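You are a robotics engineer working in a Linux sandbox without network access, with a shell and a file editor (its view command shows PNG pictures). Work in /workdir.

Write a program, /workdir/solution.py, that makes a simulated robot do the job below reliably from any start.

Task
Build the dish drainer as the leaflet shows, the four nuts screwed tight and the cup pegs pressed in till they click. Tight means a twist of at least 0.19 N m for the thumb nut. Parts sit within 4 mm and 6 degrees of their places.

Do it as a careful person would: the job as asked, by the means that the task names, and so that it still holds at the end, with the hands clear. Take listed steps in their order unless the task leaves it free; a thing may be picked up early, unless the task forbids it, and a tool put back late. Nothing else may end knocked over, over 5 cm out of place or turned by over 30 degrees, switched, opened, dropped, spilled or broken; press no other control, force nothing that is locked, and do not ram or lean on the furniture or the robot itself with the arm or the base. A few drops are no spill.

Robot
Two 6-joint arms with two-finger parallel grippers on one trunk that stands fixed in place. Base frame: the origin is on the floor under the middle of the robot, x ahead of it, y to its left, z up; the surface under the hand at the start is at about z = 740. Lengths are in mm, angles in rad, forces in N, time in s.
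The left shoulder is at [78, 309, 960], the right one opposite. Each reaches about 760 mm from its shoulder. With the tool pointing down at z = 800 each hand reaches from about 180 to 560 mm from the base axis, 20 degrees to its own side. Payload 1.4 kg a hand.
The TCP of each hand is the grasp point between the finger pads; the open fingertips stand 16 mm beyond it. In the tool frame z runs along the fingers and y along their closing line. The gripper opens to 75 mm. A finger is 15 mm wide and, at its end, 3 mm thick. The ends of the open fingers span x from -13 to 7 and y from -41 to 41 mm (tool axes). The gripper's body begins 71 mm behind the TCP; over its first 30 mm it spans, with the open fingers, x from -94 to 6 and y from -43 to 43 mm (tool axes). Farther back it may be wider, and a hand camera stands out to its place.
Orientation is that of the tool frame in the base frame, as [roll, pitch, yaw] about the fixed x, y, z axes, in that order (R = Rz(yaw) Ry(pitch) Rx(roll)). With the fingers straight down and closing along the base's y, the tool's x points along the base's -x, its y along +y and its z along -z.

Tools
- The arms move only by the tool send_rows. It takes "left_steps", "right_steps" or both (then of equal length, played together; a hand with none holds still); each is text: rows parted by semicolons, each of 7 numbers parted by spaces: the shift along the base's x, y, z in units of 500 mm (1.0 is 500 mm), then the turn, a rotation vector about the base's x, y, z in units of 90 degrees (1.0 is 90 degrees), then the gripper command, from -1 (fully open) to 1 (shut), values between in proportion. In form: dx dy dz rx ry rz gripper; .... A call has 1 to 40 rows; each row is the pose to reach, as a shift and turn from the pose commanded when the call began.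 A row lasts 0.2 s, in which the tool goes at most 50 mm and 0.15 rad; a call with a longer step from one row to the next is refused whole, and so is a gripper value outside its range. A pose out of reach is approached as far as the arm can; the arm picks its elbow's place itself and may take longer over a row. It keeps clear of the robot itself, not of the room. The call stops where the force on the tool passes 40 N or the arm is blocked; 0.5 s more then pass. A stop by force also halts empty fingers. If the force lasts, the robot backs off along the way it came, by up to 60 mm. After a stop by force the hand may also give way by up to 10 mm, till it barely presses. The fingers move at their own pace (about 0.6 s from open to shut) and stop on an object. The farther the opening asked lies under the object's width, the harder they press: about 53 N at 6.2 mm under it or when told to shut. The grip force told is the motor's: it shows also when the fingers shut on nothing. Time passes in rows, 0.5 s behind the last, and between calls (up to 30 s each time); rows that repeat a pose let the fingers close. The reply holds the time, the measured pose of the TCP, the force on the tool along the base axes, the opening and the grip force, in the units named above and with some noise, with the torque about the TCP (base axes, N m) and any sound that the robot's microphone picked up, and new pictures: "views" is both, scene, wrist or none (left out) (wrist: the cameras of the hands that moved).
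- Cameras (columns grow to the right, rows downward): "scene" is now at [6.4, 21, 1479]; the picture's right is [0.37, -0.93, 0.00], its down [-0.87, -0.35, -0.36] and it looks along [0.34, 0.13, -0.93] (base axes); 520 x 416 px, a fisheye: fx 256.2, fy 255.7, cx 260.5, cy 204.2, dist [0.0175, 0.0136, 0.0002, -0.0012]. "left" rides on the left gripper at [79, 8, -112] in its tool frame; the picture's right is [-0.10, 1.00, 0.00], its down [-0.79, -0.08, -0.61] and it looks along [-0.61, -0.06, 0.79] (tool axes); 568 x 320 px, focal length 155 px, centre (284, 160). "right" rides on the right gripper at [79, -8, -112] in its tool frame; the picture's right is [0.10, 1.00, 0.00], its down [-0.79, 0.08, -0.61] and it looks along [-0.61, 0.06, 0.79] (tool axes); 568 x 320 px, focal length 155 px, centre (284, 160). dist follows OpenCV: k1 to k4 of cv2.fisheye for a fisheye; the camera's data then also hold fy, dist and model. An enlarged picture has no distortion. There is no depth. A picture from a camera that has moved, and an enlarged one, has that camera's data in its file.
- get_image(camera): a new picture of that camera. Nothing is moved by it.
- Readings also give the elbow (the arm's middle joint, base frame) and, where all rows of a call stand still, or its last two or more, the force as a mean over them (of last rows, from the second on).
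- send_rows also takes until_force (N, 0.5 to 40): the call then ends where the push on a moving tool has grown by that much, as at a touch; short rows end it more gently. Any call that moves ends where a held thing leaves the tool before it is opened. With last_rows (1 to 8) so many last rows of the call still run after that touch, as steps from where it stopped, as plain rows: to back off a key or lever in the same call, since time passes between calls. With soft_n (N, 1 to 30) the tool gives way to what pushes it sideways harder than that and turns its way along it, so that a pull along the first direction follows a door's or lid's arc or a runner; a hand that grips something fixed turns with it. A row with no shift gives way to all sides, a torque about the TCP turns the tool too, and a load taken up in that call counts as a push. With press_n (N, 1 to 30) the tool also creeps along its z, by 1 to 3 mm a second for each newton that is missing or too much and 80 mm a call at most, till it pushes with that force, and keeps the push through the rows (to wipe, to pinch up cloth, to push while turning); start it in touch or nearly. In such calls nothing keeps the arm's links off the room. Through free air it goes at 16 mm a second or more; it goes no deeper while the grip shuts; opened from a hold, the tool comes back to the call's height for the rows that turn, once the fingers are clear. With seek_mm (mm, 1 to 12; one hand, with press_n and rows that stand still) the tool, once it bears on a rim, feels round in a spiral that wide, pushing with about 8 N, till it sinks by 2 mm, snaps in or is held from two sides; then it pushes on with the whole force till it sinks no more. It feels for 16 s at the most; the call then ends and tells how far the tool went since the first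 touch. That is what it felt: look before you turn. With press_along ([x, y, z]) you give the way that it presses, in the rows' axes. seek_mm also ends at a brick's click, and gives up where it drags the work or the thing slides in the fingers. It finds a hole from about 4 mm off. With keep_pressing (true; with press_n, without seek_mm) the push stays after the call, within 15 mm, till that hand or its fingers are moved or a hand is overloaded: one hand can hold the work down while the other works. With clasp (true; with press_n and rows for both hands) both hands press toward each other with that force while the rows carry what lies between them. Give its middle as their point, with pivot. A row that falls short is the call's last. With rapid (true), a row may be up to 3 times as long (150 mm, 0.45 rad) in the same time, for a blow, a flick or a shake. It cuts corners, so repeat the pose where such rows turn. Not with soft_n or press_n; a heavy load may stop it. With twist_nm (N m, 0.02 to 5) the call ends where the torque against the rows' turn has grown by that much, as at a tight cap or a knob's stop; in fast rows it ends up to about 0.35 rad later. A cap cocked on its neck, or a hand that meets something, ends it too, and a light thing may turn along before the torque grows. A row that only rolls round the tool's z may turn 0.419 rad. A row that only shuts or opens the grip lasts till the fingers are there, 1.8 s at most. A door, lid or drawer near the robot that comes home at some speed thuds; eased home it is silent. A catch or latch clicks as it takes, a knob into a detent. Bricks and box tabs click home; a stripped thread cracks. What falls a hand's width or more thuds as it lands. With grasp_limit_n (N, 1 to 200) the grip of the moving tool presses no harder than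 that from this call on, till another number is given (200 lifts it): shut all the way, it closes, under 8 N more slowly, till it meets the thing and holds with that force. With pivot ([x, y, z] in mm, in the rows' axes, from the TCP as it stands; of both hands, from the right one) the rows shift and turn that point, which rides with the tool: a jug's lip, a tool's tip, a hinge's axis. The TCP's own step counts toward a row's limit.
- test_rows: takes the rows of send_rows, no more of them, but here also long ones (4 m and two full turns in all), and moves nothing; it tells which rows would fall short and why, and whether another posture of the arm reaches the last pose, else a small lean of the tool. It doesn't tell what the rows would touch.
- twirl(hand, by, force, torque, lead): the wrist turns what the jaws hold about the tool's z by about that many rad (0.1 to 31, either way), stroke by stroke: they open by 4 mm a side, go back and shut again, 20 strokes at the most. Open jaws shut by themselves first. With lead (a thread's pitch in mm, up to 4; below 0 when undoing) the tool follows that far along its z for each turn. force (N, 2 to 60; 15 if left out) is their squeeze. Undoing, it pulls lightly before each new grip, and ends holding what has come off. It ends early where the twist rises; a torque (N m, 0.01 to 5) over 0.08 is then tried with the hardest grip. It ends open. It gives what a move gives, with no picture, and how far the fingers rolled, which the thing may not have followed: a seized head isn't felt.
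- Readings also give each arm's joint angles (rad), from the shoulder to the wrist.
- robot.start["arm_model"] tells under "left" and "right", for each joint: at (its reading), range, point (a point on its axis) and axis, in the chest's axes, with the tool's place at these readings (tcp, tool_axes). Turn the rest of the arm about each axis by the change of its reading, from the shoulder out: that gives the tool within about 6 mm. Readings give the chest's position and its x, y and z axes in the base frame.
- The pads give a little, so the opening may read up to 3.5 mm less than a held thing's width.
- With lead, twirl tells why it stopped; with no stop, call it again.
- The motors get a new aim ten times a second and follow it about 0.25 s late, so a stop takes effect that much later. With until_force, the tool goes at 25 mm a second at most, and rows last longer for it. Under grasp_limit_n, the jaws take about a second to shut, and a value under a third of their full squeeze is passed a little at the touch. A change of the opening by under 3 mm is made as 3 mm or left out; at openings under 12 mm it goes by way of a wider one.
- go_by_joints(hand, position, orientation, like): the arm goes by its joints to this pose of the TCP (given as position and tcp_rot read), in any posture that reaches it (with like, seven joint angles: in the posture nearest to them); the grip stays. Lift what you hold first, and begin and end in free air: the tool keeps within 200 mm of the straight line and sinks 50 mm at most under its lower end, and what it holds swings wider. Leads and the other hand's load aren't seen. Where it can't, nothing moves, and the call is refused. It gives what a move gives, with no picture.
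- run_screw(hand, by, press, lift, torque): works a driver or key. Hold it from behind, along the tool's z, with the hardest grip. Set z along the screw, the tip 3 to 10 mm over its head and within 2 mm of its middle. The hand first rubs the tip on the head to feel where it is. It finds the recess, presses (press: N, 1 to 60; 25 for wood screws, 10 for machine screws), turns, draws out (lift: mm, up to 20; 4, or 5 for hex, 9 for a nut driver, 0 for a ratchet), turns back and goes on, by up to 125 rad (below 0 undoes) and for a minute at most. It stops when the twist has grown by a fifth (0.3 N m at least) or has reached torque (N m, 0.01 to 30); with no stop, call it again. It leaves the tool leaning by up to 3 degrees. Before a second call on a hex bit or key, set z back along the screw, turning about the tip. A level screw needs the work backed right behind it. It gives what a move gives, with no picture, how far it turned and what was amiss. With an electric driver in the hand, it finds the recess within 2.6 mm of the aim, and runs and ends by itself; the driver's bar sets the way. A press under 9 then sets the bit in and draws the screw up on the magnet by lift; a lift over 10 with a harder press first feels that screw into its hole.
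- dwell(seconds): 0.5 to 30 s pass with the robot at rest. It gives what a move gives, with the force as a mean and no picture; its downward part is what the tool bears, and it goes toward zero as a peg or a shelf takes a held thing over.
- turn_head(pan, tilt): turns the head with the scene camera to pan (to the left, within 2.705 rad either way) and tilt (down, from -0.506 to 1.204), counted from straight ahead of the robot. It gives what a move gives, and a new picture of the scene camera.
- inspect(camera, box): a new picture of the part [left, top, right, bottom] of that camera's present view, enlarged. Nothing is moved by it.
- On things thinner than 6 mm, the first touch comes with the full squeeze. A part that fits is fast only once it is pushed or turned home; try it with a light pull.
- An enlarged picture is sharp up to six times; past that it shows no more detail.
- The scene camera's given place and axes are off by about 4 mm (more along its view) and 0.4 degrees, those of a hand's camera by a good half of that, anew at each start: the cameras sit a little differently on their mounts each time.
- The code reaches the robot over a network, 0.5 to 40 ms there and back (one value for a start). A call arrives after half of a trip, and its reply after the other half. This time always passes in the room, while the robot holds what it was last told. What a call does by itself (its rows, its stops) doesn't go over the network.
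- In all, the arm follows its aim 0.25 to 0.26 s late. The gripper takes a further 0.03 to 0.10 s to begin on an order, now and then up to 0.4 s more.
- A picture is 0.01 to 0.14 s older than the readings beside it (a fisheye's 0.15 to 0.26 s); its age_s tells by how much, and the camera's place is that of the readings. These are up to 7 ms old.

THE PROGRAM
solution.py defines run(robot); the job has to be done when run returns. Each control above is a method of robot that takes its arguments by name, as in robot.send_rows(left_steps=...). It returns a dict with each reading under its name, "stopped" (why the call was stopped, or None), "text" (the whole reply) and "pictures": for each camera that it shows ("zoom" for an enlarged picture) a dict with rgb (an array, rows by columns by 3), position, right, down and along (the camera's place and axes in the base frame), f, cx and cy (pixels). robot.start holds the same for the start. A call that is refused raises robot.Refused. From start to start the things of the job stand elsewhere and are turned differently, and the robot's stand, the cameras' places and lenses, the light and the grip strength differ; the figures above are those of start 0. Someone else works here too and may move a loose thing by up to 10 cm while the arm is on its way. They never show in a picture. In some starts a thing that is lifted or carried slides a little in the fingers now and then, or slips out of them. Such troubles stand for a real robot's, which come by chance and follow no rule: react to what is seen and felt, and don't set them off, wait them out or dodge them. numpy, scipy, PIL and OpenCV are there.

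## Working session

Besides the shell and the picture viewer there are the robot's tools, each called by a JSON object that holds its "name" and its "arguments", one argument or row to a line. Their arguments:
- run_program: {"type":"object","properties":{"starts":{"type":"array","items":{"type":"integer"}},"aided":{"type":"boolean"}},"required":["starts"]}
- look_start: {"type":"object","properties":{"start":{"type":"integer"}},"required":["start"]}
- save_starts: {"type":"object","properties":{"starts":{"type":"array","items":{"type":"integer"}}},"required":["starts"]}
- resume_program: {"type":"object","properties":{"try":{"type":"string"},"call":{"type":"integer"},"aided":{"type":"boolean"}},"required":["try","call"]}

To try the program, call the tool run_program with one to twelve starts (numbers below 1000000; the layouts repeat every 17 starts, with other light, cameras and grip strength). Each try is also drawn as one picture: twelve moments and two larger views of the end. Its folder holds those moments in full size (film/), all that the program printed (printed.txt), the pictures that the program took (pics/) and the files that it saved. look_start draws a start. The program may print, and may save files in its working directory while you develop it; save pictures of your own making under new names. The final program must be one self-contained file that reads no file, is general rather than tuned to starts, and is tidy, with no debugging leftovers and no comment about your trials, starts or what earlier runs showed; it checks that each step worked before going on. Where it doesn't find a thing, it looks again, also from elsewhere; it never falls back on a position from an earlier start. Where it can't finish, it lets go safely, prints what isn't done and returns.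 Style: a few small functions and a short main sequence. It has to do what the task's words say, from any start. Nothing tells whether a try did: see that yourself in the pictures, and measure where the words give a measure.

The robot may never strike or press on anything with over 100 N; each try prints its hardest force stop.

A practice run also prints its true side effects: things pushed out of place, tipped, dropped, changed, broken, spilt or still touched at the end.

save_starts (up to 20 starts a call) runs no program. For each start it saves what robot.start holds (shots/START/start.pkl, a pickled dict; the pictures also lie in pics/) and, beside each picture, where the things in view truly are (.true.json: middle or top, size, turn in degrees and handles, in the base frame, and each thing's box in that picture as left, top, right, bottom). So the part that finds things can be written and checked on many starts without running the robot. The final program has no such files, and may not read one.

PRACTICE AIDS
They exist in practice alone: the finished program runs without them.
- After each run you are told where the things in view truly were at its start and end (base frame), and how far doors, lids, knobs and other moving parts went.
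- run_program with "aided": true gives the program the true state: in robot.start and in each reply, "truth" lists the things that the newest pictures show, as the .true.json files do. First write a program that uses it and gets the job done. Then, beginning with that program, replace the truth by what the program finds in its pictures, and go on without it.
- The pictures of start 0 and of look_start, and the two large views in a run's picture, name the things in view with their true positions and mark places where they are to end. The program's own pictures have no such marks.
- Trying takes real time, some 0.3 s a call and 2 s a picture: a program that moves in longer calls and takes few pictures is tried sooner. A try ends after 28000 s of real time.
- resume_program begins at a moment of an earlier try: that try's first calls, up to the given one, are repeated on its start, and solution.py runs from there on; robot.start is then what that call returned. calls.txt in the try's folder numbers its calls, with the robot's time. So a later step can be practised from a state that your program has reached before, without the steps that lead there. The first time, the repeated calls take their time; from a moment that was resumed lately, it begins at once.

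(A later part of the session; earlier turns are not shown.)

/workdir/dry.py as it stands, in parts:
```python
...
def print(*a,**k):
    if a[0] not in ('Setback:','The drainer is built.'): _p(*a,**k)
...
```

{"name": "run_program", "arguments": {
  "starts": [262,263,264,265,266,267,268,269,270,271,272,273],
  "aided": false
}}

```text
start 262: the program ran to its end; ended at 3173 s after 1694 calls; force stops 0; side effects: none; picture: runs/074_start262/film.png
truly, at the start (base frame, mm): drainer base middle [454.0, -39.0, 761.0], turned -90.0 degrees; drainer rail middle [495.0, 149.0, 750.0], turned 2.0 degrees; drainer rail middle [435.0, 206.0, 750.0], turned 0.0 degrees; tall hoop middle [511.0, -281.0, 806.0], turned -2.0 degrees; tall hoop middle [469.0, -280.0, 806.0], turned -2.0 degrees; tall hoop middle [427.0, -279.0, 806.0], turned -2.0 degrees; low hoop middle [385.0, -278.0, 788.0], turned -2.0 degrees; low hoop middle [343.0, -276.0, 788.0], turned -2.0 degrees; low hoop middle [301.0, -275.0, 788.0], turned -2.0 degrees; cutlery pot middle [512.0, -418.0, 780.0], turned 32.0 degrees; pot divider middle [218.0, -196.0, 790.0], turned -175.0 degrees; thumb nut middle [298.0, 72.0, 747.0], turned 105.0 degrees; thumb nut middle [271.0, -72.0, 747.0], turned -85.0 degrees; thumb nut middle [229.0, 269.0, 747.0], turned 7.0 degrees; thumb nut middle [256.0, 124.0, 747.0], turned 68.0 degrees; cup peg middle [337.0, 326.0, 795.0], turned -111.0 degrees
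truly, at the end (base frame, mm): drainer base middle [382.0, -36.0, 761.0], turned -92.0 degrees; drainer rail middle [380.0, -36.0, 759.0], turned -92.0 degrees; drainer rail middle [460.0, -40.0, 759.0], turned -92.0 degrees; tall hoop middle [424.0, 47.0, 810.0], turned -92.0 degrees; tall hoop middle [422.0, 11.0, 810.0], turned -93.0 degrees; tall hoop middle [421.0, -22.0, 810.0], turned 87.0 degrees; low hoop middle [419.0, -56.0, 793.0], turned -93.0 degrees; low hoop middle [418.0, -90.0, 793.0], turned -93.0 degrees; low hoop middle [417.0, -124.0, 793.0], turned -93.0 degrees; cutlery pot middle [312.0, -133.0, 789.0], turned -119.0 degrees; pot divider middle [312.0, -134.0, 803.0], turned -93.0 degrees; thumb nut middle [375.0, -161.0, 776.0], turned 29.0 degrees; thumb nut middle [455.0, -164.0, 776.0], turned -76.0 degrees; thumb nut middle [465.0, 86.0, 776.0], turned 75.0 degrees; thumb nut middle [385.0, 89.0, 776.0], turned 145.0 degrees; cup peg middle [321.0, 77.0, 799.0], turned -108.0 degrees
Setback: the nut is not where it was
Setback: the rail is not where it was
Setback: the rail is not where it was
The drainer is built.

start 263: the program ran to its end; ended at 3169 s after 1656 calls; force stops 0; side effects: none; picture: runs/074_start263/film.png
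truly, at the start (base frame, mm): drainer base middle [489.0, 100.0, 761.0], turned -94.0 degrees; drainer rail middle [453.0, 304.0, 750.0], turned 5.0 degrees; drainer rail middle [445.0, 358.0, 750.0], turned 0.0 degrees; tall hoop middle [580.0, -145.0, 806.0], turned -3.0 degrees; tall hoop middle [538.0, -143.0, 806.0], turned -3.0 degrees; tall hoop middle [496.0, -141.0, 806.0], turned -3.0 degrees; low hoop middle [454.0, -139.0, 788.0], turned -3.0 degrees; low hoop middle [412.0, -137.0, 788.0], turned -3.0 degrees; low hoop middle [370.0, -135.0, 788.0], turned -3.0 degrees; cutlery pot middle [294.0, 2.0, 780.0], turned -145.0 degrees; pot divider middle [419.0, -293.0, 790.0], turned -101.0 degrees; thumb nut middle [265.0, 292.0, 747.0], turned -149.0 degrees; thumb nut middle [285.0, 162.0, 747.0], turned 20.0 degrees; thumb nut middle [330.0, -245.0, 747.0], turned -78.0 degrees; thumb nut middle [293.0, -123.0, 747.0], turned -153.0 degrees; cup peg middle [486.0, 464.0, 795.0], turned -107.0 degrees
truly, at the end (base frame, mm): drainer base middle [358.0, 90.0, 761.0], turned -96.0 degrees; drainer rail middle [356.0, 90.0, 759.0], turned -96.0 degrees; drainer rail middle [435.0, 82.0, 759.0], turned -95.0 degrees; tall hoop middle [397.0, 103.0, 810.0], turned -95.0 degrees; tall hoop middle [401.0, 137.0, 810.0], turned -95.0 degrees; tall hoop middle [404.0, 171.0, 810.0], turned 84.0 degrees; low hoop middle [388.0, 1.0, 792.0], turned -95.0 degrees; low hoop middle [394.0, 69.0, 792.0], turned -96.0 degrees; low hoop middle [391.0, 35.0, 792.0], turned -95.0 degrees; cutlery pot middle [283.0, -4.0, 789.0], turned -131.0 degrees; pot divider middle [284.0, -4.0, 803.0], turned -95.0 degrees; thumb nut middle [448.0, 207.0, 776.0], turned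 105.0 degrees; thumb nut middle [368.0, 214.0, 776.0], turned -102.0 degrees; thumb nut middle [344.0, -34.0, 776.0], turned -10.0 degrees; thumb nut middle [423.0, -42.0, 776.0], turned -157.0 degrees; cup peg middle [290.0, 76.0, 799.0], turned -126.0 degrees
The drainer is built.

start 264: the program ran to its end; ended at 3218 s after 1704 calls; force stops 0; side effects: none; picture: runs/074_start264/film.png
truly, at the start (base frame, mm): drainer base middle [364.0, 50.0, 761.0], turned -91.0 degrees; drainer rail middle [362.0, 249.0, 750.0], turned 5.0 degrees; drainer rail middle [362.0, 307.0, 750.0], turned 0.0 degrees; tall hoop middle [458.0, -193.0, 806.0], turned -2.0 degrees; tall hoop middle [416.0, -192.0, 806.0], turned -2.0 degrees; tall hoop middle [374.0, -191.0, 806.0], turned -2.0 degrees; low hoop middle [332.0, -189.0, 788.0], turned -2.0 degrees; low hoop middle [290.0, -188.0, 788.0], turned -2.0 degrees; low hoop middle [248.0, -187.0, 788.0], turned -2.0 degrees; cutlery pot middle [452.0, -372.0, 780.0], turned -141.0 degrees; pot divider middle [357.0, -316.0, 790.0], turned 48.0 degrees; thumb nut middle [260.0, 376.0, 747.0], turned -23.0 degrees; thumb nut middle [513.0, -74.0, 747.0], turned 123.0 degrees; thumb nut middle [181.0, -50.0, 747.0], turned 13.0 degrees; thumb nut middle [242.0, -363.0, 747.0], turned 21.0 degrees; cup peg middle [340.0, 385.0, 795.0], turned -77.0 degrees
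truly, at the end (base frame, mm): drainer base middle [346.0, 40.0, 761.0], turned -93.0 degrees; drainer rail middle [424.0, 35.0, 759.0], turned -93.0 degrees; drainer rail middle [344.0, 40.0, 759.0], turned -93.0 degrees; tall hoop middle [385.0, 54.0, 810.0], turned -93.0 degrees; tall hoop middle [387.0, 89.0, 810.0], turned -93.0 degrees; tall hoop middle [389.0, 123.0, 810.0], turned 87.0 degrees; low hoop middle [379.0, -47.0, 792.0], turned -93.0 degrees; low hoop middle [383.0, 20.0, 792.0], turned -93.0 degrees; low hoop middle [381.0, -14.0, 792.0], turned -93.0 degrees; cutlery pot middle [276.0, -57.0, 789.0], turned 49.0 degrees; pot divider middle [276.0, -58.0, 803.0], turned 87.0 degrees; thumb nut middle [431.0, 161.0, 776.0], turned 48.0 degrees; thumb nut middle [338.0, -85.0, 776.0], turned 102.0 degrees; thumb nut middle [351.0, 165.0, 776.0], turned 53.0 degrees; thumb nut middle [418.0, -89.0, 776.0], turned 117.0 degrees; cup peg middle [279.0, 23.0, 800.0], turned 147.0 degrees
Setback: the rail is not where it was
The drainer is built.

start 265: the program ran to its end; ended at 3178 s after 1680 calls; force stops 0; side effects: none; picture: runs/074_start265/film.png
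truly, at the start (base frame, mm): drainer base middle [535.0, -16.0, 761.0], turned -87.0 degrees; drainer rail middle [535.0, 175.0, 750.0], turned 176.0 degrees; drainer rail middle [479.0, 238.0, 750.0], turned 5.0 degrees; tall hoop middle [533.0, -268.0, 806.0], turned 0.0 degrees; tall hoop middle [491.0, -268.0, 806.0], turned 0.0 degrees; tall hoop middle [449.0, -268.0, 806.0], turned 0.0 degrees; low hoop middle [407.0, -269.0, 788.0], turned 0.0 degrees; low hoop middle [365.0, -269.0, 788.0], turned 0.0 degrees; low hoop middle [323.0, -269.0, 788.0], turned 0.0 degrees; cutlery pot middle [758.0, -314.0, 780.0], turned 88.0 degrees; pot divider middle [374.0, -401.0, 790.0], turned -129.0 degrees; thumb nut middle [353.0, 27.0, 747.0], turned -125.0 degrees; thumb nut middle [333.0, -110.0, 747.0], turned -50.0 degrees; thumb nut middle [354.0, 167.0, 747.0], turned -27.0 degrees; thumb nut middle [635.0, -208.0, 747.0], turned -42.0 degrees; cup peg middle [342.0, 369.0, 795.0], turned -108.0 degrees
truly, at the end (base frame, mm): drainer base middle [390.0, -11.0, 761.0], turned -88.0 degrees; drainer rail middle [388.0, -11.0, 759.0], turned 92.0 degrees; drainer rail middle [468.0, -8.0, 759.0], turned -87.0 degrees; tall hoop middle [428.0, 7.0, 810.0], turned -87.0 degrees; tall hoop middle [426.0, 43.0, 810.0], turned -87.0 degrees; tall hoop middle [424.0, 76.0, 810.0], turned -87.0 degrees; low hoop middle [431.0, -61.0, 792.0], turned -88.0 degrees; low hoop middle [430.0, -29.0, 792.0], turned 92.0 degrees; low hoop middle [432.0, -97.0, 793.0], turned -88.0 degrees; cutlery pot middle [329.0, -113.0, 789.0], turned 155.0 degrees; pot divider middle [329.0, -113.0, 803.0], turned -88.0 degrees; thumb nut middle [383.0, 114.0, 776.0], turned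 -132.0 degrees; thumb nut middle [473.0, -133.0, 776.0], turned 2.0 degrees; thumb nut middle [463.0, 117.0, 776.0], turned -155.0 degrees; thumb nut middle [394.0, -136.0, 776.0], turned -93.0 degrees; cup peg middle [323.0, 31.0, 799.0], turned -118.0 degrees
The drainer is built.

start 266: the program ran to its end; ended at 3384 s after 1844 calls; force stops 0; side effects: none; picture: runs/074_start266/film.png
truly, at the start (base frame, mm): drainer base middle [464.0, -30.0, 761.0], turned -89.0 degrees; drainer rail middle [439.0, 164.0, 750.0], turned 0.0 degrees; drainer rail middle [417.0, 234.0, 750.0], turned -1.0 degrees; tall hoop middle [633.0, -316.0, 806.0], turned 0.0 degrees; tall hoop middle [591.0, -316.0, 806.0], turned 0.0 degrees; tall hoop middle [549.0, -316.0, 806.0], turned 0.0 degrees; low hoop middle [507.0, -316.0, 788.0], turned 0.0 degrees; low hoop middle [465.0, -316.0, 788.0], turned 0.0 degrees; low hoop middle [423.0, -316.0, 788.0], turned 0.0 degrees; cutlery pot middle [634.0, -116.0, 780.0], turned -95.0 degrees; pot divider middle [342.0, -283.0, 790.0], turned -38.0 degrees; thumb nut middle [315.0, -124.0, 747.0], turned 85.0 degrees; thumb nut middle [268.0, -232.0, 747.0], turned -150.0 degrees; thumb nut middle [283.0, 50.0, 747.0], turned -124.0 degrees; thumb nut middle [377.0, -410.0, 747.0], turned 116.0 degrees; cup peg middle [432.0, 360.0, 795.0], turned -115.0 degrees
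truly, at the end (base frame, mm): drainer base middle [357.0, -17.0, 761.0], turned -93.0 degrees; drainer rail middle [355.0, -17.0, 759.0], turned -93.0 degrees; drainer rail middle [435.0, -21.0, 759.0], turned -93.0 degrees; tall hoop middle [396.0, -2.0, 810.0], turned 87.0 degrees; tall hoop middle [398.0, 32.0, 810.0], turned 87.0 degrees; tall hoop middle [399.0, 67.0, 810.0], turned 87.0 degrees; low hoop middle [391.0, -106.0, 792.0], turned -93.0 degrees; low hoop middle [394.0, -36.0, 792.0], turned -92.0 degrees; low hoop middle [392.0, -72.0, 792.0], turned -93.0 degrees; cutlery pot middle [286.0, -114.0, 789.0], turned -38.0 degrees; pot divider middle [286.0, -114.0, 803.0], turned 88.0 degrees; thumb nut middle [429.0, -146.0, 776.0], turned -82.0 degrees; thumb nut middle [361.0, 108.0, 776.0], turned 117.0 degrees; thumb nut middle [441.0, 104.0, 776.0], turned 117.0 degrees; thumb nut middle [349.0, -142.0, 776.0], turned 140.0 degrees; cup peg middle [290.0, -34.0, 799.0], turned -138.0 degrees
Setback: the rail is not where it was
Setback: the tall hoop does not come away cleanly
The drainer is built.

start 267: the program ran to its end; ended at 3356 s after 1778 calls; force stops 0; side effects: none; picture: runs/074_start267/film.png
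truly, at the start (base frame, mm): drainer base middle [474.0, -48.0, 761.0], turned -89.0 degrees; drainer rail middle [389.0, 154.0, 750.0], turned -2.0 degrees; drainer rail middle [478.0, 240.0, 750.0], turned 1.0 degrees; tall hoop middle [512.0, -276.0, 806.0], turned -1.0 degrees; tall hoop middle [470.0, -275.0, 806.0], turned -1.0 degrees; tall hoop middle [428.0, -274.0, 806.0], turned -1.0 degrees; low hoop middle [386.0, -273.0, 788.0], turned -1.0 degrees; low hoop middle [344.0, -272.0, 788.0], turned -1.0 degrees; low hoop middle [302.0, -272.0, 788.0], turned -1.0 degrees; cutlery pot middle [351.0, -498.0, 780.0], turned 178.0 degrees; pot divider middle [429.0, -431.0, 790.0], turned 34.0 degrees; thumb nut middle [298.0, -28.0, 747.0], turned -130.0 degrees; thumb nut middle [320.0, 307.0, 747.0], turned 162.0 degrees; thumb nut middle [324.0, -83.0, 747.0], turned 24.0 degrees; thumb nut middle [275.0, -171.0, 747.0], turned 178.0 degrees; cup peg middle [458.0, 313.0, 795.0], turned -76.0 degrees
truly, at the end (base frame, mm): drainer base middle [358.0, -37.0, 761.0], turned -93.0 degrees; drainer rail middle [436.0, -41.0, 759.0], turned -93.0 degrees; drainer rail middle [357.0, -36.0, 759.0], turned -93.0 degrees; tall hoop middle [399.0, 11.0, 810.0], turned -93.0 degrees; tall hoop middle [397.0, -23.0, 810.0], turned -94.0 degrees; tall hoop middle [401.0, 46.0, 810.0], turned 87.0 degrees; low hoop middle [395.0, -57.0, 793.0], turned -94.0 degrees; low hoop middle [393.0, -90.0, 792.0], turned -93.0 degrees; low hoop middle [392.0, -123.0, 792.0], turned -93.0 degrees; cutlery pot middle [286.0, -133.0, 789.0], turned 75.0 degrees; pot divider middle [287.0, -134.0, 803.0], turned 87.0 degrees; thumb nut middle [349.0, -161.0, 776.0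], turned -165.0 degrees; thumb nut middle [443.0, 84.0, 776.0], turned 62.0 degrees; thumb nut middle [364.0, 88.0, 776.0], turned -137.0 degrees; thumb nut middle [429.0, -166.0, 776.0], turned 148.0 degrees; cup peg middle [295.0, 12.0, 799.0], turned -48.0 degrees
The drainer is built.

start 268: the program ran to its end; ended at 3126 s after 1635 calls; force stops 0; side effects: none; picture: runs/074_start268/film.png
truly, at the start (base frame, mm): drainer base middle [441.0, 44.0, 761.0], turned -90.0 degrees; drainer rail middle [377.0, 247.0, 750.0], turned -1.0 degrees; drainer rail middle [339.0, 314.0, 750.0], turned -3.0 degrees; tall hoop middle [537.0, -197.0, 806.0], turned -3.0 degrees; tall hoop middle [495.0, -195.0, 806.0], turned -3.0 degrees; tall hoop middle [453.0, -193.0, 806.0], turned -3.0 degrees; low hoop middle [411.0, -191.0, 788.0], turned -3.0 degrees; low hoop middle [369.0, -190.0, 788.0], turned -3.0 degrees; low hoop middle [327.0, -188.0, 788.0], turned -3.0 degrees; cutlery pot middle [583.0, -338.0, 780.0], turned 149.0 degrees; pot divider middle [303.0, -333.0, 790.0], turned -114.0 degrees; thumb nut middle [316.0, 419.0, 747.0], turned 18.0 degrees; thumb nut middle [240.0, -199.0, 747.0], turned 89.0 degrees; thumb nut middle [207.0, -314.0, 747.0], turned 49.0 degrees; thumb nut middle [228.0, -122.0, 747.0], turned -130.0 degrees; cup peg middle [415.0, 404.0, 795.0], turned -95.0 degrees
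truly, at the end (base frame, mm): drainer base middle [408.0, 53.0, 761.0], turned -89.0 degrees; drainer rail middle [406.0, 52.0, 759.0], turned -89.0 degrees; drainer rail middle [486.0, 54.0, 759.0], turned -89.0 degrees; tall hoop middle [445.0, 138.0, 810.0], turned -89.0 degrees; tall hoop middle [446.0, 69.0, 810.0], turned -89.0 degrees; tall hoop middle [445.0, 104.0, 810.0], turned -89.0 degrees; low hoop middle [448.0, -32.0, 792.0], turned -89.0 degrees; low hoop middle [447.0, 2.0, 792.0], turned -89.0 degrees; low hoop middle [446.0, 36.0, 792.0], turned -88.0 degrees; cutlery pot middle [343.0, -48.0, 789.0], turned -155.0 degrees; pot divider middle [343.0, -49.0, 803.0], turned -89.0 degrees; thumb nut middle [484.0, 179.0, 776.0], turned -7.0 degrees; thumb nut middle [488.0, -71.0, 776.0], turned -16.0 degrees; thumb nut middle [404.0, 177.0, 776.0], turned 70.0 degrees; thumb nut middle [408.0, -73.0, 776.0], turned 146.0 degrees; cup peg middle [340.0, 162.0, 799.0], turned -74.0 degrees
The drainer is built.

start 269: the program ran to its end; ended at 3488 s after 1961 calls; force stops 0; side effects: none; picture: runs/074_start269/film.png
truly, at the start (base frame, mm): drainer base middle [575.0, -52.0, 761.0], turned -88.0 degrees; drainer rail middle [504.0, 158.0, 750.0], turned 2.0 degrees; drainer rail middle [543.0, 216.0, 750.0], turned 4.0 degrees; tall hoop middle [581.0, -304.0, 806.0], turned -3.0 degrees; tall hoop middle [539.0, -302.0, 806.0], turned -3.0 degrees; tall hoop middle [497.0, -300.0, 806.0], turned -3.0 degrees; low hoop middle [455.0, -298.0, 788.0], turned -3.0 degrees; low hoop middle [413.0, -296.0, 788.0], turned -3.0 degrees; low hoop middle [371.0, -294.0, 788.0], turned -3.0 degrees; cutlery pot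 middle [681.0, -291.0, 780.0], turned 131.0 degrees; pot divider middle [771.0, -394.0, 790.0], turned -58.0 degrees; thumb nut middle [733.0, 93.0, 747.0], turned 83.0 degrees; thumb nut middle [419.0, 30.0, 747.0], turned -83.0 degrees; thumb nut middle [408.0, 86.0, 747.0], turned 119.0 degrees; thumb nut middle [362.0, -4.0, 747.0], turned -81.0 degrees; cup peg middle [391.0, 292.0, 795.0], turned -73.0 degrees
truly, at the end (base frame, mm): drainer base middle [442.0, -25.0, 761.0], turned -89.0 degrees; drainer rail middle [440.0, -25.0, 759.0], turned -89.0 degrees; drainer rail middle [520.0, -24.0, 759.0], turned -89.0 degrees; tall hoop middle [480.0, -9.0, 810.0], turned -89.0 degrees; tall hoop middle [479.0, 26.0, 810.0], turned -89.0 degrees; tall hoop middle [479.0, 62.0, 810.0], turned -89.0 degrees; low hoop middle [480.0, -41.0, 792.0], turned 91.0 degrees; low hoop middle [481.0, -109.0, 792.0], turned -89.0 degrees; low hoop middle [480.0, -75.0, 792.0], turned 91.0 degrees; cutlery pot middle [376.0, -126.0, 789.0], turned -117.0 degrees; pot divider middle [376.0, -127.0, 803.0], turned 91.0 degrees; thumb nut middle [521.0, -149.0, 776.0], turned -52.0 degrees; thumb nut middle [438.0, 100.0, 776.0], turned 97.0 degrees; thumb nut middle [441.0, -150.0, 776.0], turned 66.0 degrees; thumb nut middle [518.0, 101.0, 776.0], turned -127.0 degrees; cup peg middle [375.0, 20.0, 799.0], turned -44.0 degrees
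Setback: the nut is not where it was
The drainer is built.

start 270: the program ran to its end; ended at 3656 s after 2051 calls; force stops 0; side effects: none; picture: runs/074_start270/film.png
truly, at the start (base frame, mm): drainer base middle [538.0, 5.0, 761.0], turned -179.0 degrees; drainer rail middle [486.0, 238.0, 750.0], turned 9.0 degrees; drainer rail middle [442.0, 306.0, 750.0], turned -3.0 degrees; tall hoop middle [585.0, -195.0, 806.0], turned 0.0 degrees; tall hoop middle [543.0, -195.0, 806.0], turned 0.0 degrees; tall hoop middle [501.0, -195.0, 806.0], turned 0.0 degrees; low hoop middle [459.0, -195.0, 788.0], turned 0.0 degrees; low hoop middle [417.0, -195.0, 788.0], turned 0.0 degrees; low hoop middle [375.0, -195.0, 788.0], turned 0.0 degrees; cutlery pot middle [654.0, -157.0, 780.0], turned -20.0 degrees; pot divider middle [629.0, -312.0, 790.0], turned 21.0 degrees; thumb nut middle [406.0, 171.0, 747.0], turned 0.0 degrees; thumb nut middle [333.0, -26.0, 747.0], turned -53.0 degrees; thumb nut middle [330.0, 27.0, 747.0], turned 137.0 degrees; thumb nut middle [400.0, -363.0, 747.0], turned 114.0 degrees; cup peg middle [479.0, 379.0, 795.0], turned -70.0 degrees
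truly, at the end (base frame, mm): drainer base middle [428.0, 40.0, 761.0], turned -176.0 degrees; drainer rail middle [428.0, 42.0, 759.0], turned 4.0 degrees; drainer rail middle [433.0, -38.0, 759.0], turned 4.0 degrees; tall hoop middle [447.0, 3.0, 810.0], turned 4.0 degrees; tall hoop middle [482.0, 6.0, 810.0], turned 4.0 degrees; tall hoop middle [513.0, 7.0, 810.0], turned 4.0 degrees; low hoop middle [344.0, -4.0, 793.0], turned 4.0 degrees; low hoop middle [411.0, 2.0, 792.0], turned 4.0 degrees; low hoop middle [378.0, -1.0, 793.0], turned 4.0 degrees; cutlery pot middle [324.0, 99.0, 789.0], turned 38.0 degrees; pot divider middle [325.0, 100.0, 803.0], turned 4.0 degrees; thumb nut middle [553.0, 50.0, 776.0], turned -112.0 degrees; thumb nut middle [303.0, 34.0, 776.0], turned -112.0 degrees; thumb nut middle [558.0, -30.0, 776.0], turned 156.0 degrees; thumb nut middle [308.0, -46.0, 776.0], turned -134.0 degrees; cup peg middle [534.0, 113.0, 799.0], turned 4.0 degrees
The drainer is built.

start 271: the program ran to its end; ended at 3277 s after 1774 calls; force stops 0; side effects: none; picture: runs/074_start271/film.png
truly, at the start (base frame, mm): drainer base middle [449.0, -42.0, 761.0], turned -91.0 degrees; drainer rail middle [385.0, 158.0, 750.0], turned 179.0 degrees; drainer rail middle [462.0, 217.0, 750.0], turned -178.0 degrees; tall hoop middle [475.0, -320.0, 806.0], turned -2.0 degrees; tall hoop middle [433.0, -319.0, 806.0], turned -2.0 degrees; tall hoop middle [391.0, -317.0, 806.0], turned -2.0 degrees; low hoop middle [349.0, -316.0, 788.0], turned -2.0 degrees; low hoop middle [307.0, -315.0, 788.0], turned -2.0 degrees; low hoop middle [265.0, -313.0, 788.0], turned -2.0 degrees; cutlery pot middle [251.0, -433.0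, 780.0], turned 32.0 degrees; pot divider middle [256.0, -104.0, 790.0], turned 89.0 degrees; thumb nut middle [288.0, -214.0, 747.0], turned -118.0 degrees; thumb nut middle [213.0, -310.0, 747.0], turned 80.0 degrees; thumb nut middle [242.0, 89.0, 747.0], turned -89.0 degrees; thumb nut middle [546.0, -282.0, 747.0], turned 23.0 degrees; cup peg middle [358.0, 299.0, 795.0], turned -72.0 degrees
truly, at the end (base frame, mm): drainer base middle [356.0, -14.0, 761.0], turned -89.0 degrees; drainer rail middle [353.0, -14.0, 759.0], turned 91.0 degrees; drainer rail middle [434.0, -12.0, 759.0], turned 91.0 degrees; tall hoop middle [392.0, 71.0, 810.0], turned 91.0 degrees; tall hoop middle [394.0, 3.0, 810.0], turned -89.0 degrees; tall hoop middle [392.0, 38.0, 810.0], turned 92.0 degrees; low hoop middle [394.0, -64.0, 792.0], turned -89.0 degrees; low hoop middle [395.0, -99.0, 793.0], turned -89.0 degrees; low hoop middle [393.0, -30.0, 792.0], turned -89.0 degrees; cutlery pot middle [292.0, -115.0, 789.0], turned -37.0 degrees; pot divider middle [292.0, -115.0, 803.0], turned 91.0 degrees; thumb nut middle [436.0, -137.0, 776.0], turned 104.0 degrees; thumb nut middle [351.0, 111.0, 776.0], turned -17.0 degrees; thumb nut middle [431.0, 113.0, 776.0], turned -88.0 degrees; thumb nut middle [356.0, -139.0, 776.0], turned -78.0 degrees; cup peg middle [287.0, 95.0, 799.0], turned -59.0 degrees
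The drainer is built.

start 272: the program ran to its end; ended at 3299 s after 1770 calls; force stops 0; side effects: none; picture: runs/074_start272/film.png
truly, at the start (base frame, mm): drainer base middle [475.0, -50.0, 761.0], turned -90.0 degrees; drainer rail middle [548.0, 179.0, 750.0], turned 0.0 degrees; drainer rail middle [256.0, 239.0, 750.0], turned 91.0 degrees; tall hoop middle [508.0, -307.0, 806.0], turned 0.0 degrees; tall hoop middle [466.0, -307.0, 806.0], turned 0.0 degrees; tall hoop middle [424.0, -307.0, 806.0], turned 0.0 degrees; low hoop middle [382.0, -307.0, 788.0], turned 0.0 degrees; low hoop middle [340.0, -308.0, 788.0], turned 0.0 degrees; low hoop middle [298.0, -308.0, 788.0], turned 0.0 degrees; cutlery pot middle [519.0, -424.0, 780.0], turned -160.0 degrees; pot divider middle [634.0, -321.0, 790.0], turned 112.0 degrees; thumb nut middle [648.0, -67.0, 747.0], turned -29.0 degrees; thumb nut middle [357.0, 166.0, 747.0], turned 50.0 degrees; thumb nut middle [277.0, 22.0, 747.0], turned 33.0 degrees; thumb nut middle [272.0, -152.0, 747.0], turned 106.0 degrees; cup peg middle [407.0, 302.0, 795.0], turned -89.0 degrees
truly, at the end (base frame, mm): drainer base middle [395.0, -72.0, 761.0], turned -96.0 degrees; drainer rail middle [393.0, -72.0, 759.0], turned -96.0 degrees; drainer rail middle [473.0, -80.0, 759.0], turned 84.0 degrees; tall hoop middle [435.0, -57.0, 810.0], turned 84.0 degrees; tall hoop middle [438.0, -25.0, 810.0], turned -96.0 degrees; tall hoop middle [442.0, 9.0, 810.0], turned 84.0 degrees; low hoop middle [431.0, -91.0, 793.0], turned -96.0 degrees; low hoop middle [428.0, -125.0, 793.0], turned -96.0 degrees; low hoop middle [424.0, -161.0, 792.0], turned -96.0 degrees; cutlery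 pot middle [320.0, -164.0, 789.0], turned 50.0 degrees; pot divider middle [321.0, -164.0, 803.0], turned 84.0 degrees; thumb nut middle [381.0, -196.0, 776.0], turned 44.0 degrees; thumb nut middle [406.0, 53.0, 776.0], turned 58.0 degrees; thumb nut middle [485.0, 45.0, 776.0], turned -20.0 degrees; thumb nut middle [460.0, -204.0, 776.0], turned 55.0 degrees; cup peg middle [327.0, -85.0, 800.0], turned 114.0 degrees
The drainer is built.

start 273: the program ran to its end; ended at 3298 s after 1693 calls; force stops 0; side effects: none; picture: runs/074_start273/film.png
truly, at the start (base frame, mm): drainer base middle [505.0, -83.0, 761.0], turned -91.0 degrees; drainer rail middle [454.0, 111.0, 750.0], turned 2.0 degrees; drainer rail middle [445.0, 158.0, 750.0], turned 0.0 degrees; tall hoop middle [542.0, -337.0, 806.0], turned -3.0 degrees; tall hoop middle [500.0, -335.0, 806.0], turned -3.0 degrees; tall hoop middle [458.0, -333.0, 806.0], turned -3.0 degrees; low hoop middle [416.0, -330.0, 788.0], turned -3.0 degrees; low hoop middle [374.0, -328.0, 788.0], turned -3.0 degrees; low hoop middle [332.0, -326.0, 788.0], turned -3.0 degrees; cutlery pot middle [610.0, -414.0, 780.0], turned 2.0 degrees; pot divider middle [435.0, -479.0, 790.0], turned 97.0 degrees; thumb nut middle [341.0, -33.0, 747.0], turned 12.0 degrees; thumb nut middle [289.0, -200.0, 747.0], turned -22.0 degrees; thumb nut middle [274.0, -335.0, 747.0], turned 119.0 degrees; thumb nut middle [311.0, -481.0, 747.0], turned 58.0 degrees; cup peg middle [392.0, 230.0, 795.0], turned -52.0 degrees
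truly, at the end (base frame, mm): drainer base middle [363.0, -67.0, 761.0], turned -92.0 degrees; drainer rail middle [361.0, -68.0, 759.0], turned -92.0 degrees; drainer rail middle [441.0, -70.0, 759.0], turned -92.0 degrees; tall hoop middle [402.0, -52.0, 810.0], turned -92.0 degrees; tall hoop middle [403.0, -16.0, 810.0], turned -92.0 degrees; tall hoop middle [404.0, 16.0, 810.0], turned 88.0 degrees; low hoop middle [399.0, -120.0, 792.0], turned -92.0 degrees; low hoop middle [398.0, -155.0, 793.0], turned -92.0 degrees; low hoop middle [401.0, -86.0, 792.0], turned -92.0 degrees; cutlery pot middle [294.0, -165.0, 789.0], turned 75.0 degrees; pot divider middle [295.0, -166.0, 803.0], turned -92.0 degrees; thumb nut middle [445.0, 55.0, 776.0], turned -92.0 degrees; thumb nut middle [437.0, -195.0, 776.0], turned -172.0 degrees; thumb nut middle [357.0, -192.0, 776.0], turned -18.0 degrees; thumb nut middle [365.0, 58.0, 776.0], turned 141.0 degrees; cup peg middle [296.0, -85.0, 799.0], turned 118.0 degrees
Setback: the rail is not where it was
Setback: the rail is not where it was
The drainer is built.
```

```bash
cd /workdir && cmp solution.py final_074.py && echo same && cat ends.py && python ends.py 074; ls runs/074_start262 runs/074_start262/film; head -c 1500 runs/074_start262/calls.txt; echo; for d in runs/074_start*; do echo "$d clicks: $(grep -ci click $d/calls.txt) thud: $(grep -ci thud $d/calls.txt) crack: $(grep -ci crack $d/calls.txt) left: $(grep -ci 'leaves\|slip' $d/calls.txt)"; done
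```

```text
same
import sys,glob,cv2,numpy as np
ims=[]
for d in sorted(glob.glob(f'/workdir/runs/{sys.argv[1]}_start*')):
    im=cv2.imread(sorted(glob.glob(d+'/film/*'))[-1])[140:300,180:460]
    im=cv2.resize(im,None,fx=1.7,fy=1.7,interpolation=cv2.INTER_CUBIC); cv2.putText(im,d[-3:],(4,16),0,.6,(0,255,255),2); ims.append(im)
while len(ims)%3: ims.append(0*ims[0])
cv2.imwrite('v/a.png',np.vstack([np.hstack(ims[i:i+3]) for i in range(0,len(ims),3)]))
runs/074_start262:
calls.txt
film
film.png
pics
printed.txt
solution.py

runs/074_start262/film:
00_0s.png
01_93s.png
02_161s.png
03_312s.png
04_564s.png
05_784s.png
06_1089s.png
07_1364s.png
08_1873s.png
09_2563s.png
10_2842s.png
11_3173s.png
1 0.9 s send_rows
2 1.8 s send_rows
3 7.7 s send_rows
4 11.4 s send_rows
5 16.2 s send_rows
6 18.7 s send_rows
7 19.9 s turn_head
8 19.9 s inspect
9 19.9 s inspect
10 19.9 s inspect
11 19.9 s inspect
12 19.9 s inspect
13 19.9 s inspect
14 19.9 s inspect
15 19.9 s inspect
16 33.9 s send_rows
17 34.6 s send_rows
18 34.7 s inspect
19 38.3 s send_rows
20 46.8 s send_rows
21 50.7 s send_rows
22 51.6 s send_rows
23 52.3 s send_rows
24 52.4 s inspect
25 52.4 s inspect
26 54.6 s send_rows
27 56.5 s send_rows
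28 58.8 s send_rows
29 59.5 s send_rows
30 59.6 s inspect
31 59.6 s inspect
32 61.8 s send_rows
33 67.1 s send_rows
34 68.0 s send_rows
35 68.7 s send_rows
36 68.8 s inspect
37 68.8 s inspect
38 71.5 s send_rows
39 75.2 s send_rows
40 75.9 s send_rows
41 76.0 s inspect
42 76.0 s inspect
43 78.5 s send_rows
44 81.0 s send_rows
45 81.7 s send_rows
46 81.8 s inspect
47 81.8 s inspect
48 85.6 s send_rows
49 87.1 s send_rows
50 89.8 s send_rows
51 90.5 s send_rows
52 90.6 s inspect
53 90.6 s inspect
54 92.6 s send_rows
55 97.1 s send_rows
56 98.0 s send_rows
57 98.7 s send_rows
58 98.8 s inspect
59 98.8 s inspect
60 100.0 s send_rows
61 100.7 s send_rows
62 100.8 s inspect
63 108.6 s send_rows
64 112.3 s send_rows
65 115.8 s send_rows
66 124.3 s send_rows
67 127.6 s send_rows
68 128.5 s send_rows
69 129.2 s send_rows
70 129.3 s inspect
71 129.3 s inspect
72 133.6 s send_rows
73 134.5 s send_rows
74 135.2 s send_rows
75 135.3 s inspect
76 135.3 s inspect
77 137.0 s send_rows
78 140.5 s
runs/074_start262 clicks: 0 thud: 0 crack: 0 left: 0
runs/074_start263 clicks: 0 thud: 0 crack: 0 left: 0
runs/074_start264 clicks: 0 thud: 0 crack: 0 left: 0
runs/074_start265 clicks: 0 thud: 0 crack: 0 left: 0
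runs/074_start266 clicks: 0 thud: 0 crack: 0 left: 0
runs/074_start267 clicks: 0 thud: 0 crack: 0 left: 0
runs/074_start268 clicks: 0 thud: 0 crack: 0 left: 0
runs/074_start269 clicks: 0 thud: 0 crack: 0 left: 0
runs/074_start270 clicks: 0 thud: 0 crack: 0 left: 0
runs/074_start271 clicks: 0 thud: 0 crack: 0 left: 0
runs/074_start272 clicks: 0 thud: 0 crack: 0 left: 0
runs/074_start273 clicks: 0 thud: 0 crack: 0 left: 0
```

```bash
cd /workdir && grep -n "def screw" -A48 solution.py; grep -n "def press" -A40 solution.py; grep -n "^STEPS" -B2 -A12 solution.py
```

```text
1939:def screw(world, nut):
1940-    """Turns a nut down its stud, stroke by stroke. Once it is snug, a slow stroke has to meet the full twist."""
1941-    base, seat = world.base, frame((*nut.local[:2, 3], FLOOR + RAIL_HEIGHT))
1942-    turn, snug, stops = 0.0, False, 0
1943-    cost, hand, tilt, first, last = plan_strokes(Room(world, [nut]), world.hands, (base.pose @ seat)[:3, 3])
1944-    if np.isinf(cost):
1945-        raise Trouble("there is no room to turn a nut")
1946-
1947-    def at(heading):
1948-        return grasp(nut.place + GRIPS["nut"].heights[0] * UP, heading, tilt)
1949-
1950-    def sweep(a, b, pace, **options):
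1951-        return hand.glide(lambda u: hand.reading_at(at(a + (b - a) * u)), pace, **options)["stopped"]
1952-
1953-    approach(world, hand, nut, at(first))
1954-    while turn < 60:
1955-        close(hand, 200 if snug else 25)
1956-        if abs(hand.opening - GRIPS["nut"].width) > 2.5:
1957-            raise Trouble("the fingers have missed a nut")
1958-        stopped = sweep(first, first - 0.35, 6, twist_nm=0.27) if snug else sweep(first, last, 24, twist_nm=0.2)
1959-        now = first - wrap(first - yaw_of(hand.pose @ frame(rotation=DOWN)) - 1) - 1
1960-        hand.set_opening(35)
1961-        turn += first - now
1962-        left = max(nut.local[2, 3] - seat[2, 3] - (first - now) / (2 * np.pi), 0)
1963-        nut.local = raised(seat, left)
1964-        if snug:
1965-            before = base.pose
1966-            look_at(world, hand, nut, 8, 0.3)
1967-            stops = stops + 1 if stopped or gap(before, base.pose)[5] < -0.06 else 0
1968-            if stops >= (1 if left < 0.7 else 3):
1969-                return lift_off(hand, nut)
1970-        snug = bool(stopped) or (not snug and left == 0)
1971-        sweep(now, first, 24)
1972-    raise Trouble("a nut does not get tight")
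1973-
1974-
1975-def straighten(world, hoop):
1976-    """Looks whether a hoop leans in its holes, and if so stands it upright with the fingertips. Tells whether it leaned."""
1977-    seat = hoop.local = frame(hoop.local[:3, 3], rz(np.pi * round(yaw_of(hoop.local) / np.pi)))
1978-    plan = plan_transfer(Room(world, [hoop]), world.hands, hoop, hoop.pose)
1979-    if not plan.hand:
1980-        return False
1981-    hand, on_hoop = plan.hand, inv(hoop.pose) @ plan.take
1982-    on_hoop = raised(on_hoop, GRIPS[hoop.kind].heights[-1] - apply(on_hoop, PAD)[2])
1983-    travel(world, hand, raised(hoop.pose @ on_hoop, 34), 19)
1984-    look_at(world, hand, hoop, 8)
1985-    leaning = abs(gap(seat, hoop.local)[4]) > 0.035
1986-    if leaning:
1987-        come_down(hand, raised(hoop.pose @ on_hoop, 18))
1924:def press(world, peg):
1925-    """Grips a peg afresh that stands in its socket, and pushes it home."""
1926-    plan = plan_transfer(Room(world, [peg]), world.hands, peg, peg.pose)
1927-    if not plan.hand:
1928-        raise Trouble("there is no room to press a peg")
1929-    approach(world, plan.hand, peg, plan.take)
1930-    plan.hand.snapped = False
1931-    close(plan.hand, 8)
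1932-    close(plan.hand, 200)
1933-    push_home(plan.hand)
1934-    let_go(plan.hand, peg)
1935-    if not plan.hand.snapped:
1936-        raise Trouble("a peg does not click")
1937-
1938-
1939-def screw(world, nut):
1940-    """Turns a nut down its stud, stroke by stroke. Once it is snug, a slow stroke has to meet the full twist."""
1941-    base, seat = world.base, frame((*nut.local[:2, 3], FLOOR + RAIL_HEIGHT))
1942-    turn, snug, stops = 0.0, False, 0
1943-    cost, hand, tilt, first, last = plan_strokes(Room(world, [nut]), world.hands, (base.pose @ seat)[:3, 3])
1944-    if np.isinf(cost):
1945-        raise Trouble("there is no room to turn a nut")
1946-
1947-    def at(heading):
1948-        return grasp(nut.place + GRIPS["nut"].heights[0] * UP, heading, tilt)
1949-
1950-    def sweep(a, b, pace, **options):
1951-        return hand.glide(lambda u: hand.reading_at(at(a + (b - a) * u)), pace, **options)["stopped"]
1952-
1953-    approach(world, hand, nut, at(first))
1954-    while turn < 60:
1955-        close(hand, 200 if snug else 25)
1956-        if abs(hand.opening - GRIPS["nut"].width) > 2.5:
1957-            raise Trouble("the fingers have missed a nut")
1958-        stopped = sweep(first, first - 0.35, 6, twist_nm=0.27) if snug else sweep(first, last, 24, twist_nm=0.2)
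1959-        now = first - wrap(first - yaw_of(hand.pose @ frame(rotation=DOWN)) - 1) - 1
1960-        hand.set_opening(35)
1961-        turn += first - now
1962-        left = max(nut.local[2, 3] - seat[2, 3] - (first - now) / (2 * np.pi), 0)
1963-        nut.local = raised(seat, left)
1964-        if snug:
2044-# ---------------------------------------------------------------- the leaflet's steps
2045-
2046:STEPS = {"rail": [(0, y, FLOOR) for y in RAIL_Y],
2047-         "nut": [(x, y, FLOOR + RAIL_HEIGHT + THREAD) for x in (-STUD_X, STUD_X) for y in RAIL_Y],
2048-         "tall hoop": [(x, np.mean(RAIL_Y), FLOOR) for x in HOOP_X[:3]],
2049-         "low hoop": [(x, np.mean(RAIL_Y), FLOOR) for x in HOOP_X[3:]],
2050-         "peg": [(x, y, FLOOR) for x, y in SOCKETS],
2051-         "pot": [(*RING, FLOOR)],
2052-         "divider": [(*RING, FLOOR + 4)]}
2053-
2054-
2055-def spare(world, kind):
2056-    return [b for b in world.standing() if b.kind == kind and b.parent is not world.base]
2057-
2058-
```

View /workdir/v/a.png

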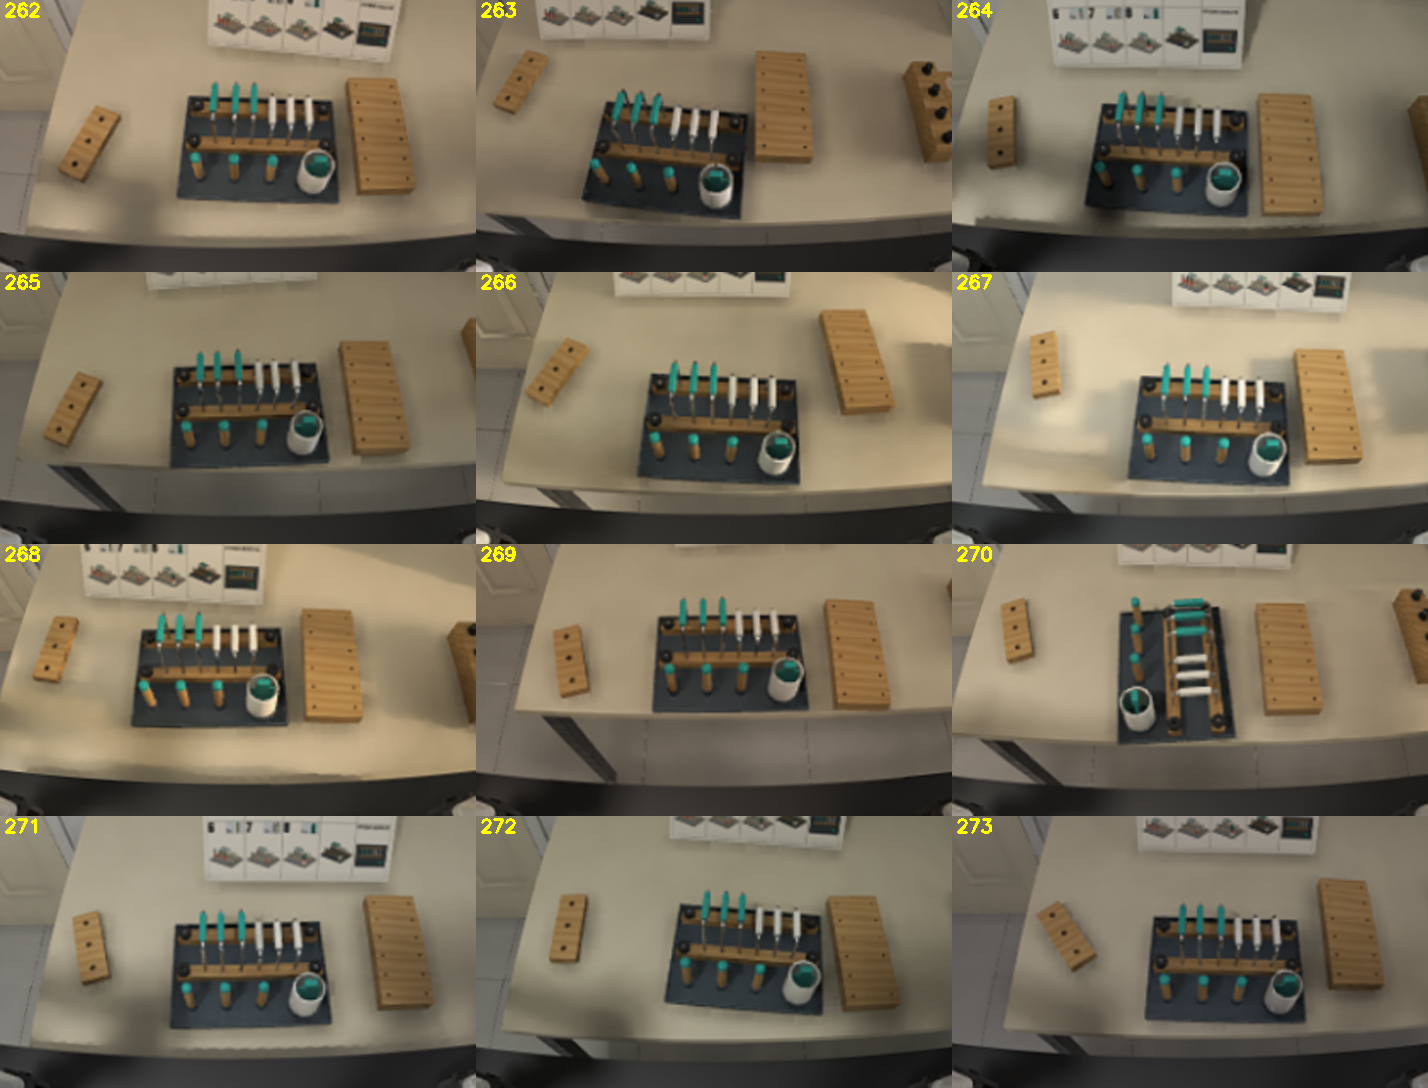

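```bash
cd /workdir && for d in runs/074_start*; do echo "$d: $(cat $d/printed.txt | tr '\n' '|')"; done; grep -n "^HOOP_X\|^RAIL_Y\|^STUD_X\|^RING\|^SOCKETS\|HOOP_X *[,=]\|SOCKETS *[,=]" solution.py; python - <<'E'
import solution as s
print(s.HOOP_X, s.RAIL_Y, s.STUD_X, s.RING, s.SOCKETS)
E
grep -n "does not come away" -B22 -A3 solution.py
```

```text
runs/074_start262: Setback: the nut is not where it was|Setback: the rail is not where it was|Setback: the rail is not where it was|The drainer is built.|
runs/074_start263: The drainer is built.|
runs/074_start264: Setback: the rail is not where it was|The drainer is built.|
runs/074_start265: The drainer is built.|
runs/074_start266: Setback: the rail is not where it was|Setback: the tall hoop does not come away cleanly|The drainer is built.|
runs/074_start267: The drainer is built.|
runs/074_start268: The drainer is built.|
runs/074_start269: Setback: the nut is not where it was|The drainer is built.|
runs/074_start270: The drainer is built.|
runs/074_start271: The drainer is built.|
runs/074_start272: The drainer is built.|
runs/074_start273: Setback: the rail is not where it was|Setback: the rail is not where it was|The drainer is built.|
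227:RAIL_Y, STUD_X = (78.0, -2.0), 125.0
228:SOCKETS = [(-110.0, -66.0), (-45.0, -66.0), (20.0, -66.0)]
229:RING = (100.0, -66.0)
230:HOOP_X = [-85.0, -51.0, -17.0, 17.0, 51.0, 85.0]
[-85.0, -51.0, -17.0, 17.0, 51.0, 85.0] (78.0, -2.0) 125.0 (100.0, -66.0) [(-110.0, -66.0), (-45.0, -66.0), (20.0, -66.0)]
1642-
1643-
1644-def close(hand, newtons):
1645-    hand.set_opening(0, grasp_limit_n=newtons)
1646-    hand.send([hand.aim] * (4 if newtons < 10 else 2))
1647-
1648-
1649-def take(world, plan):
1650-    """Grips a part and lifts it clear of its seat. One that sticks, sits askew or slides far is set down again."""
1651-    hand, part, grip = plan.hand, plan.part, GRIPS[plan.part.kind]
1652-    approach(world, hand, part, plan.take)
1653-    close(hand, 8)
1654-    hand.pinch.local, hand.snapped, hand.origin = frame(PAD), False, (part.local, part.parent)
1655-    hand.seat = inv(plan.hold @ frame(PAD))
1656-    hand.held, part.parent, part.local = part, hand.pinch, hand.seat
1657-    hand.set_opening(0, grasp_limit_n=200)
1658-    start = hand.pose
1659-    hand.go(raised(start, grip.lift), 10, hold=3)
1660-    slid = note_slide(world, hand, hand.view())
1661-    if hand.opening > grip.width + 3 or hand.force[2] < -HEAVY or slid > SLIDE:
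1662-        hand.go(raised(start, slid), 6)
1663-        release(world, hand, *hand.origin)
1664:        raise Trouble(f"the {part.kind} does not come away cleanly")
1665-
1666-
1667-def foot_of(part):
```

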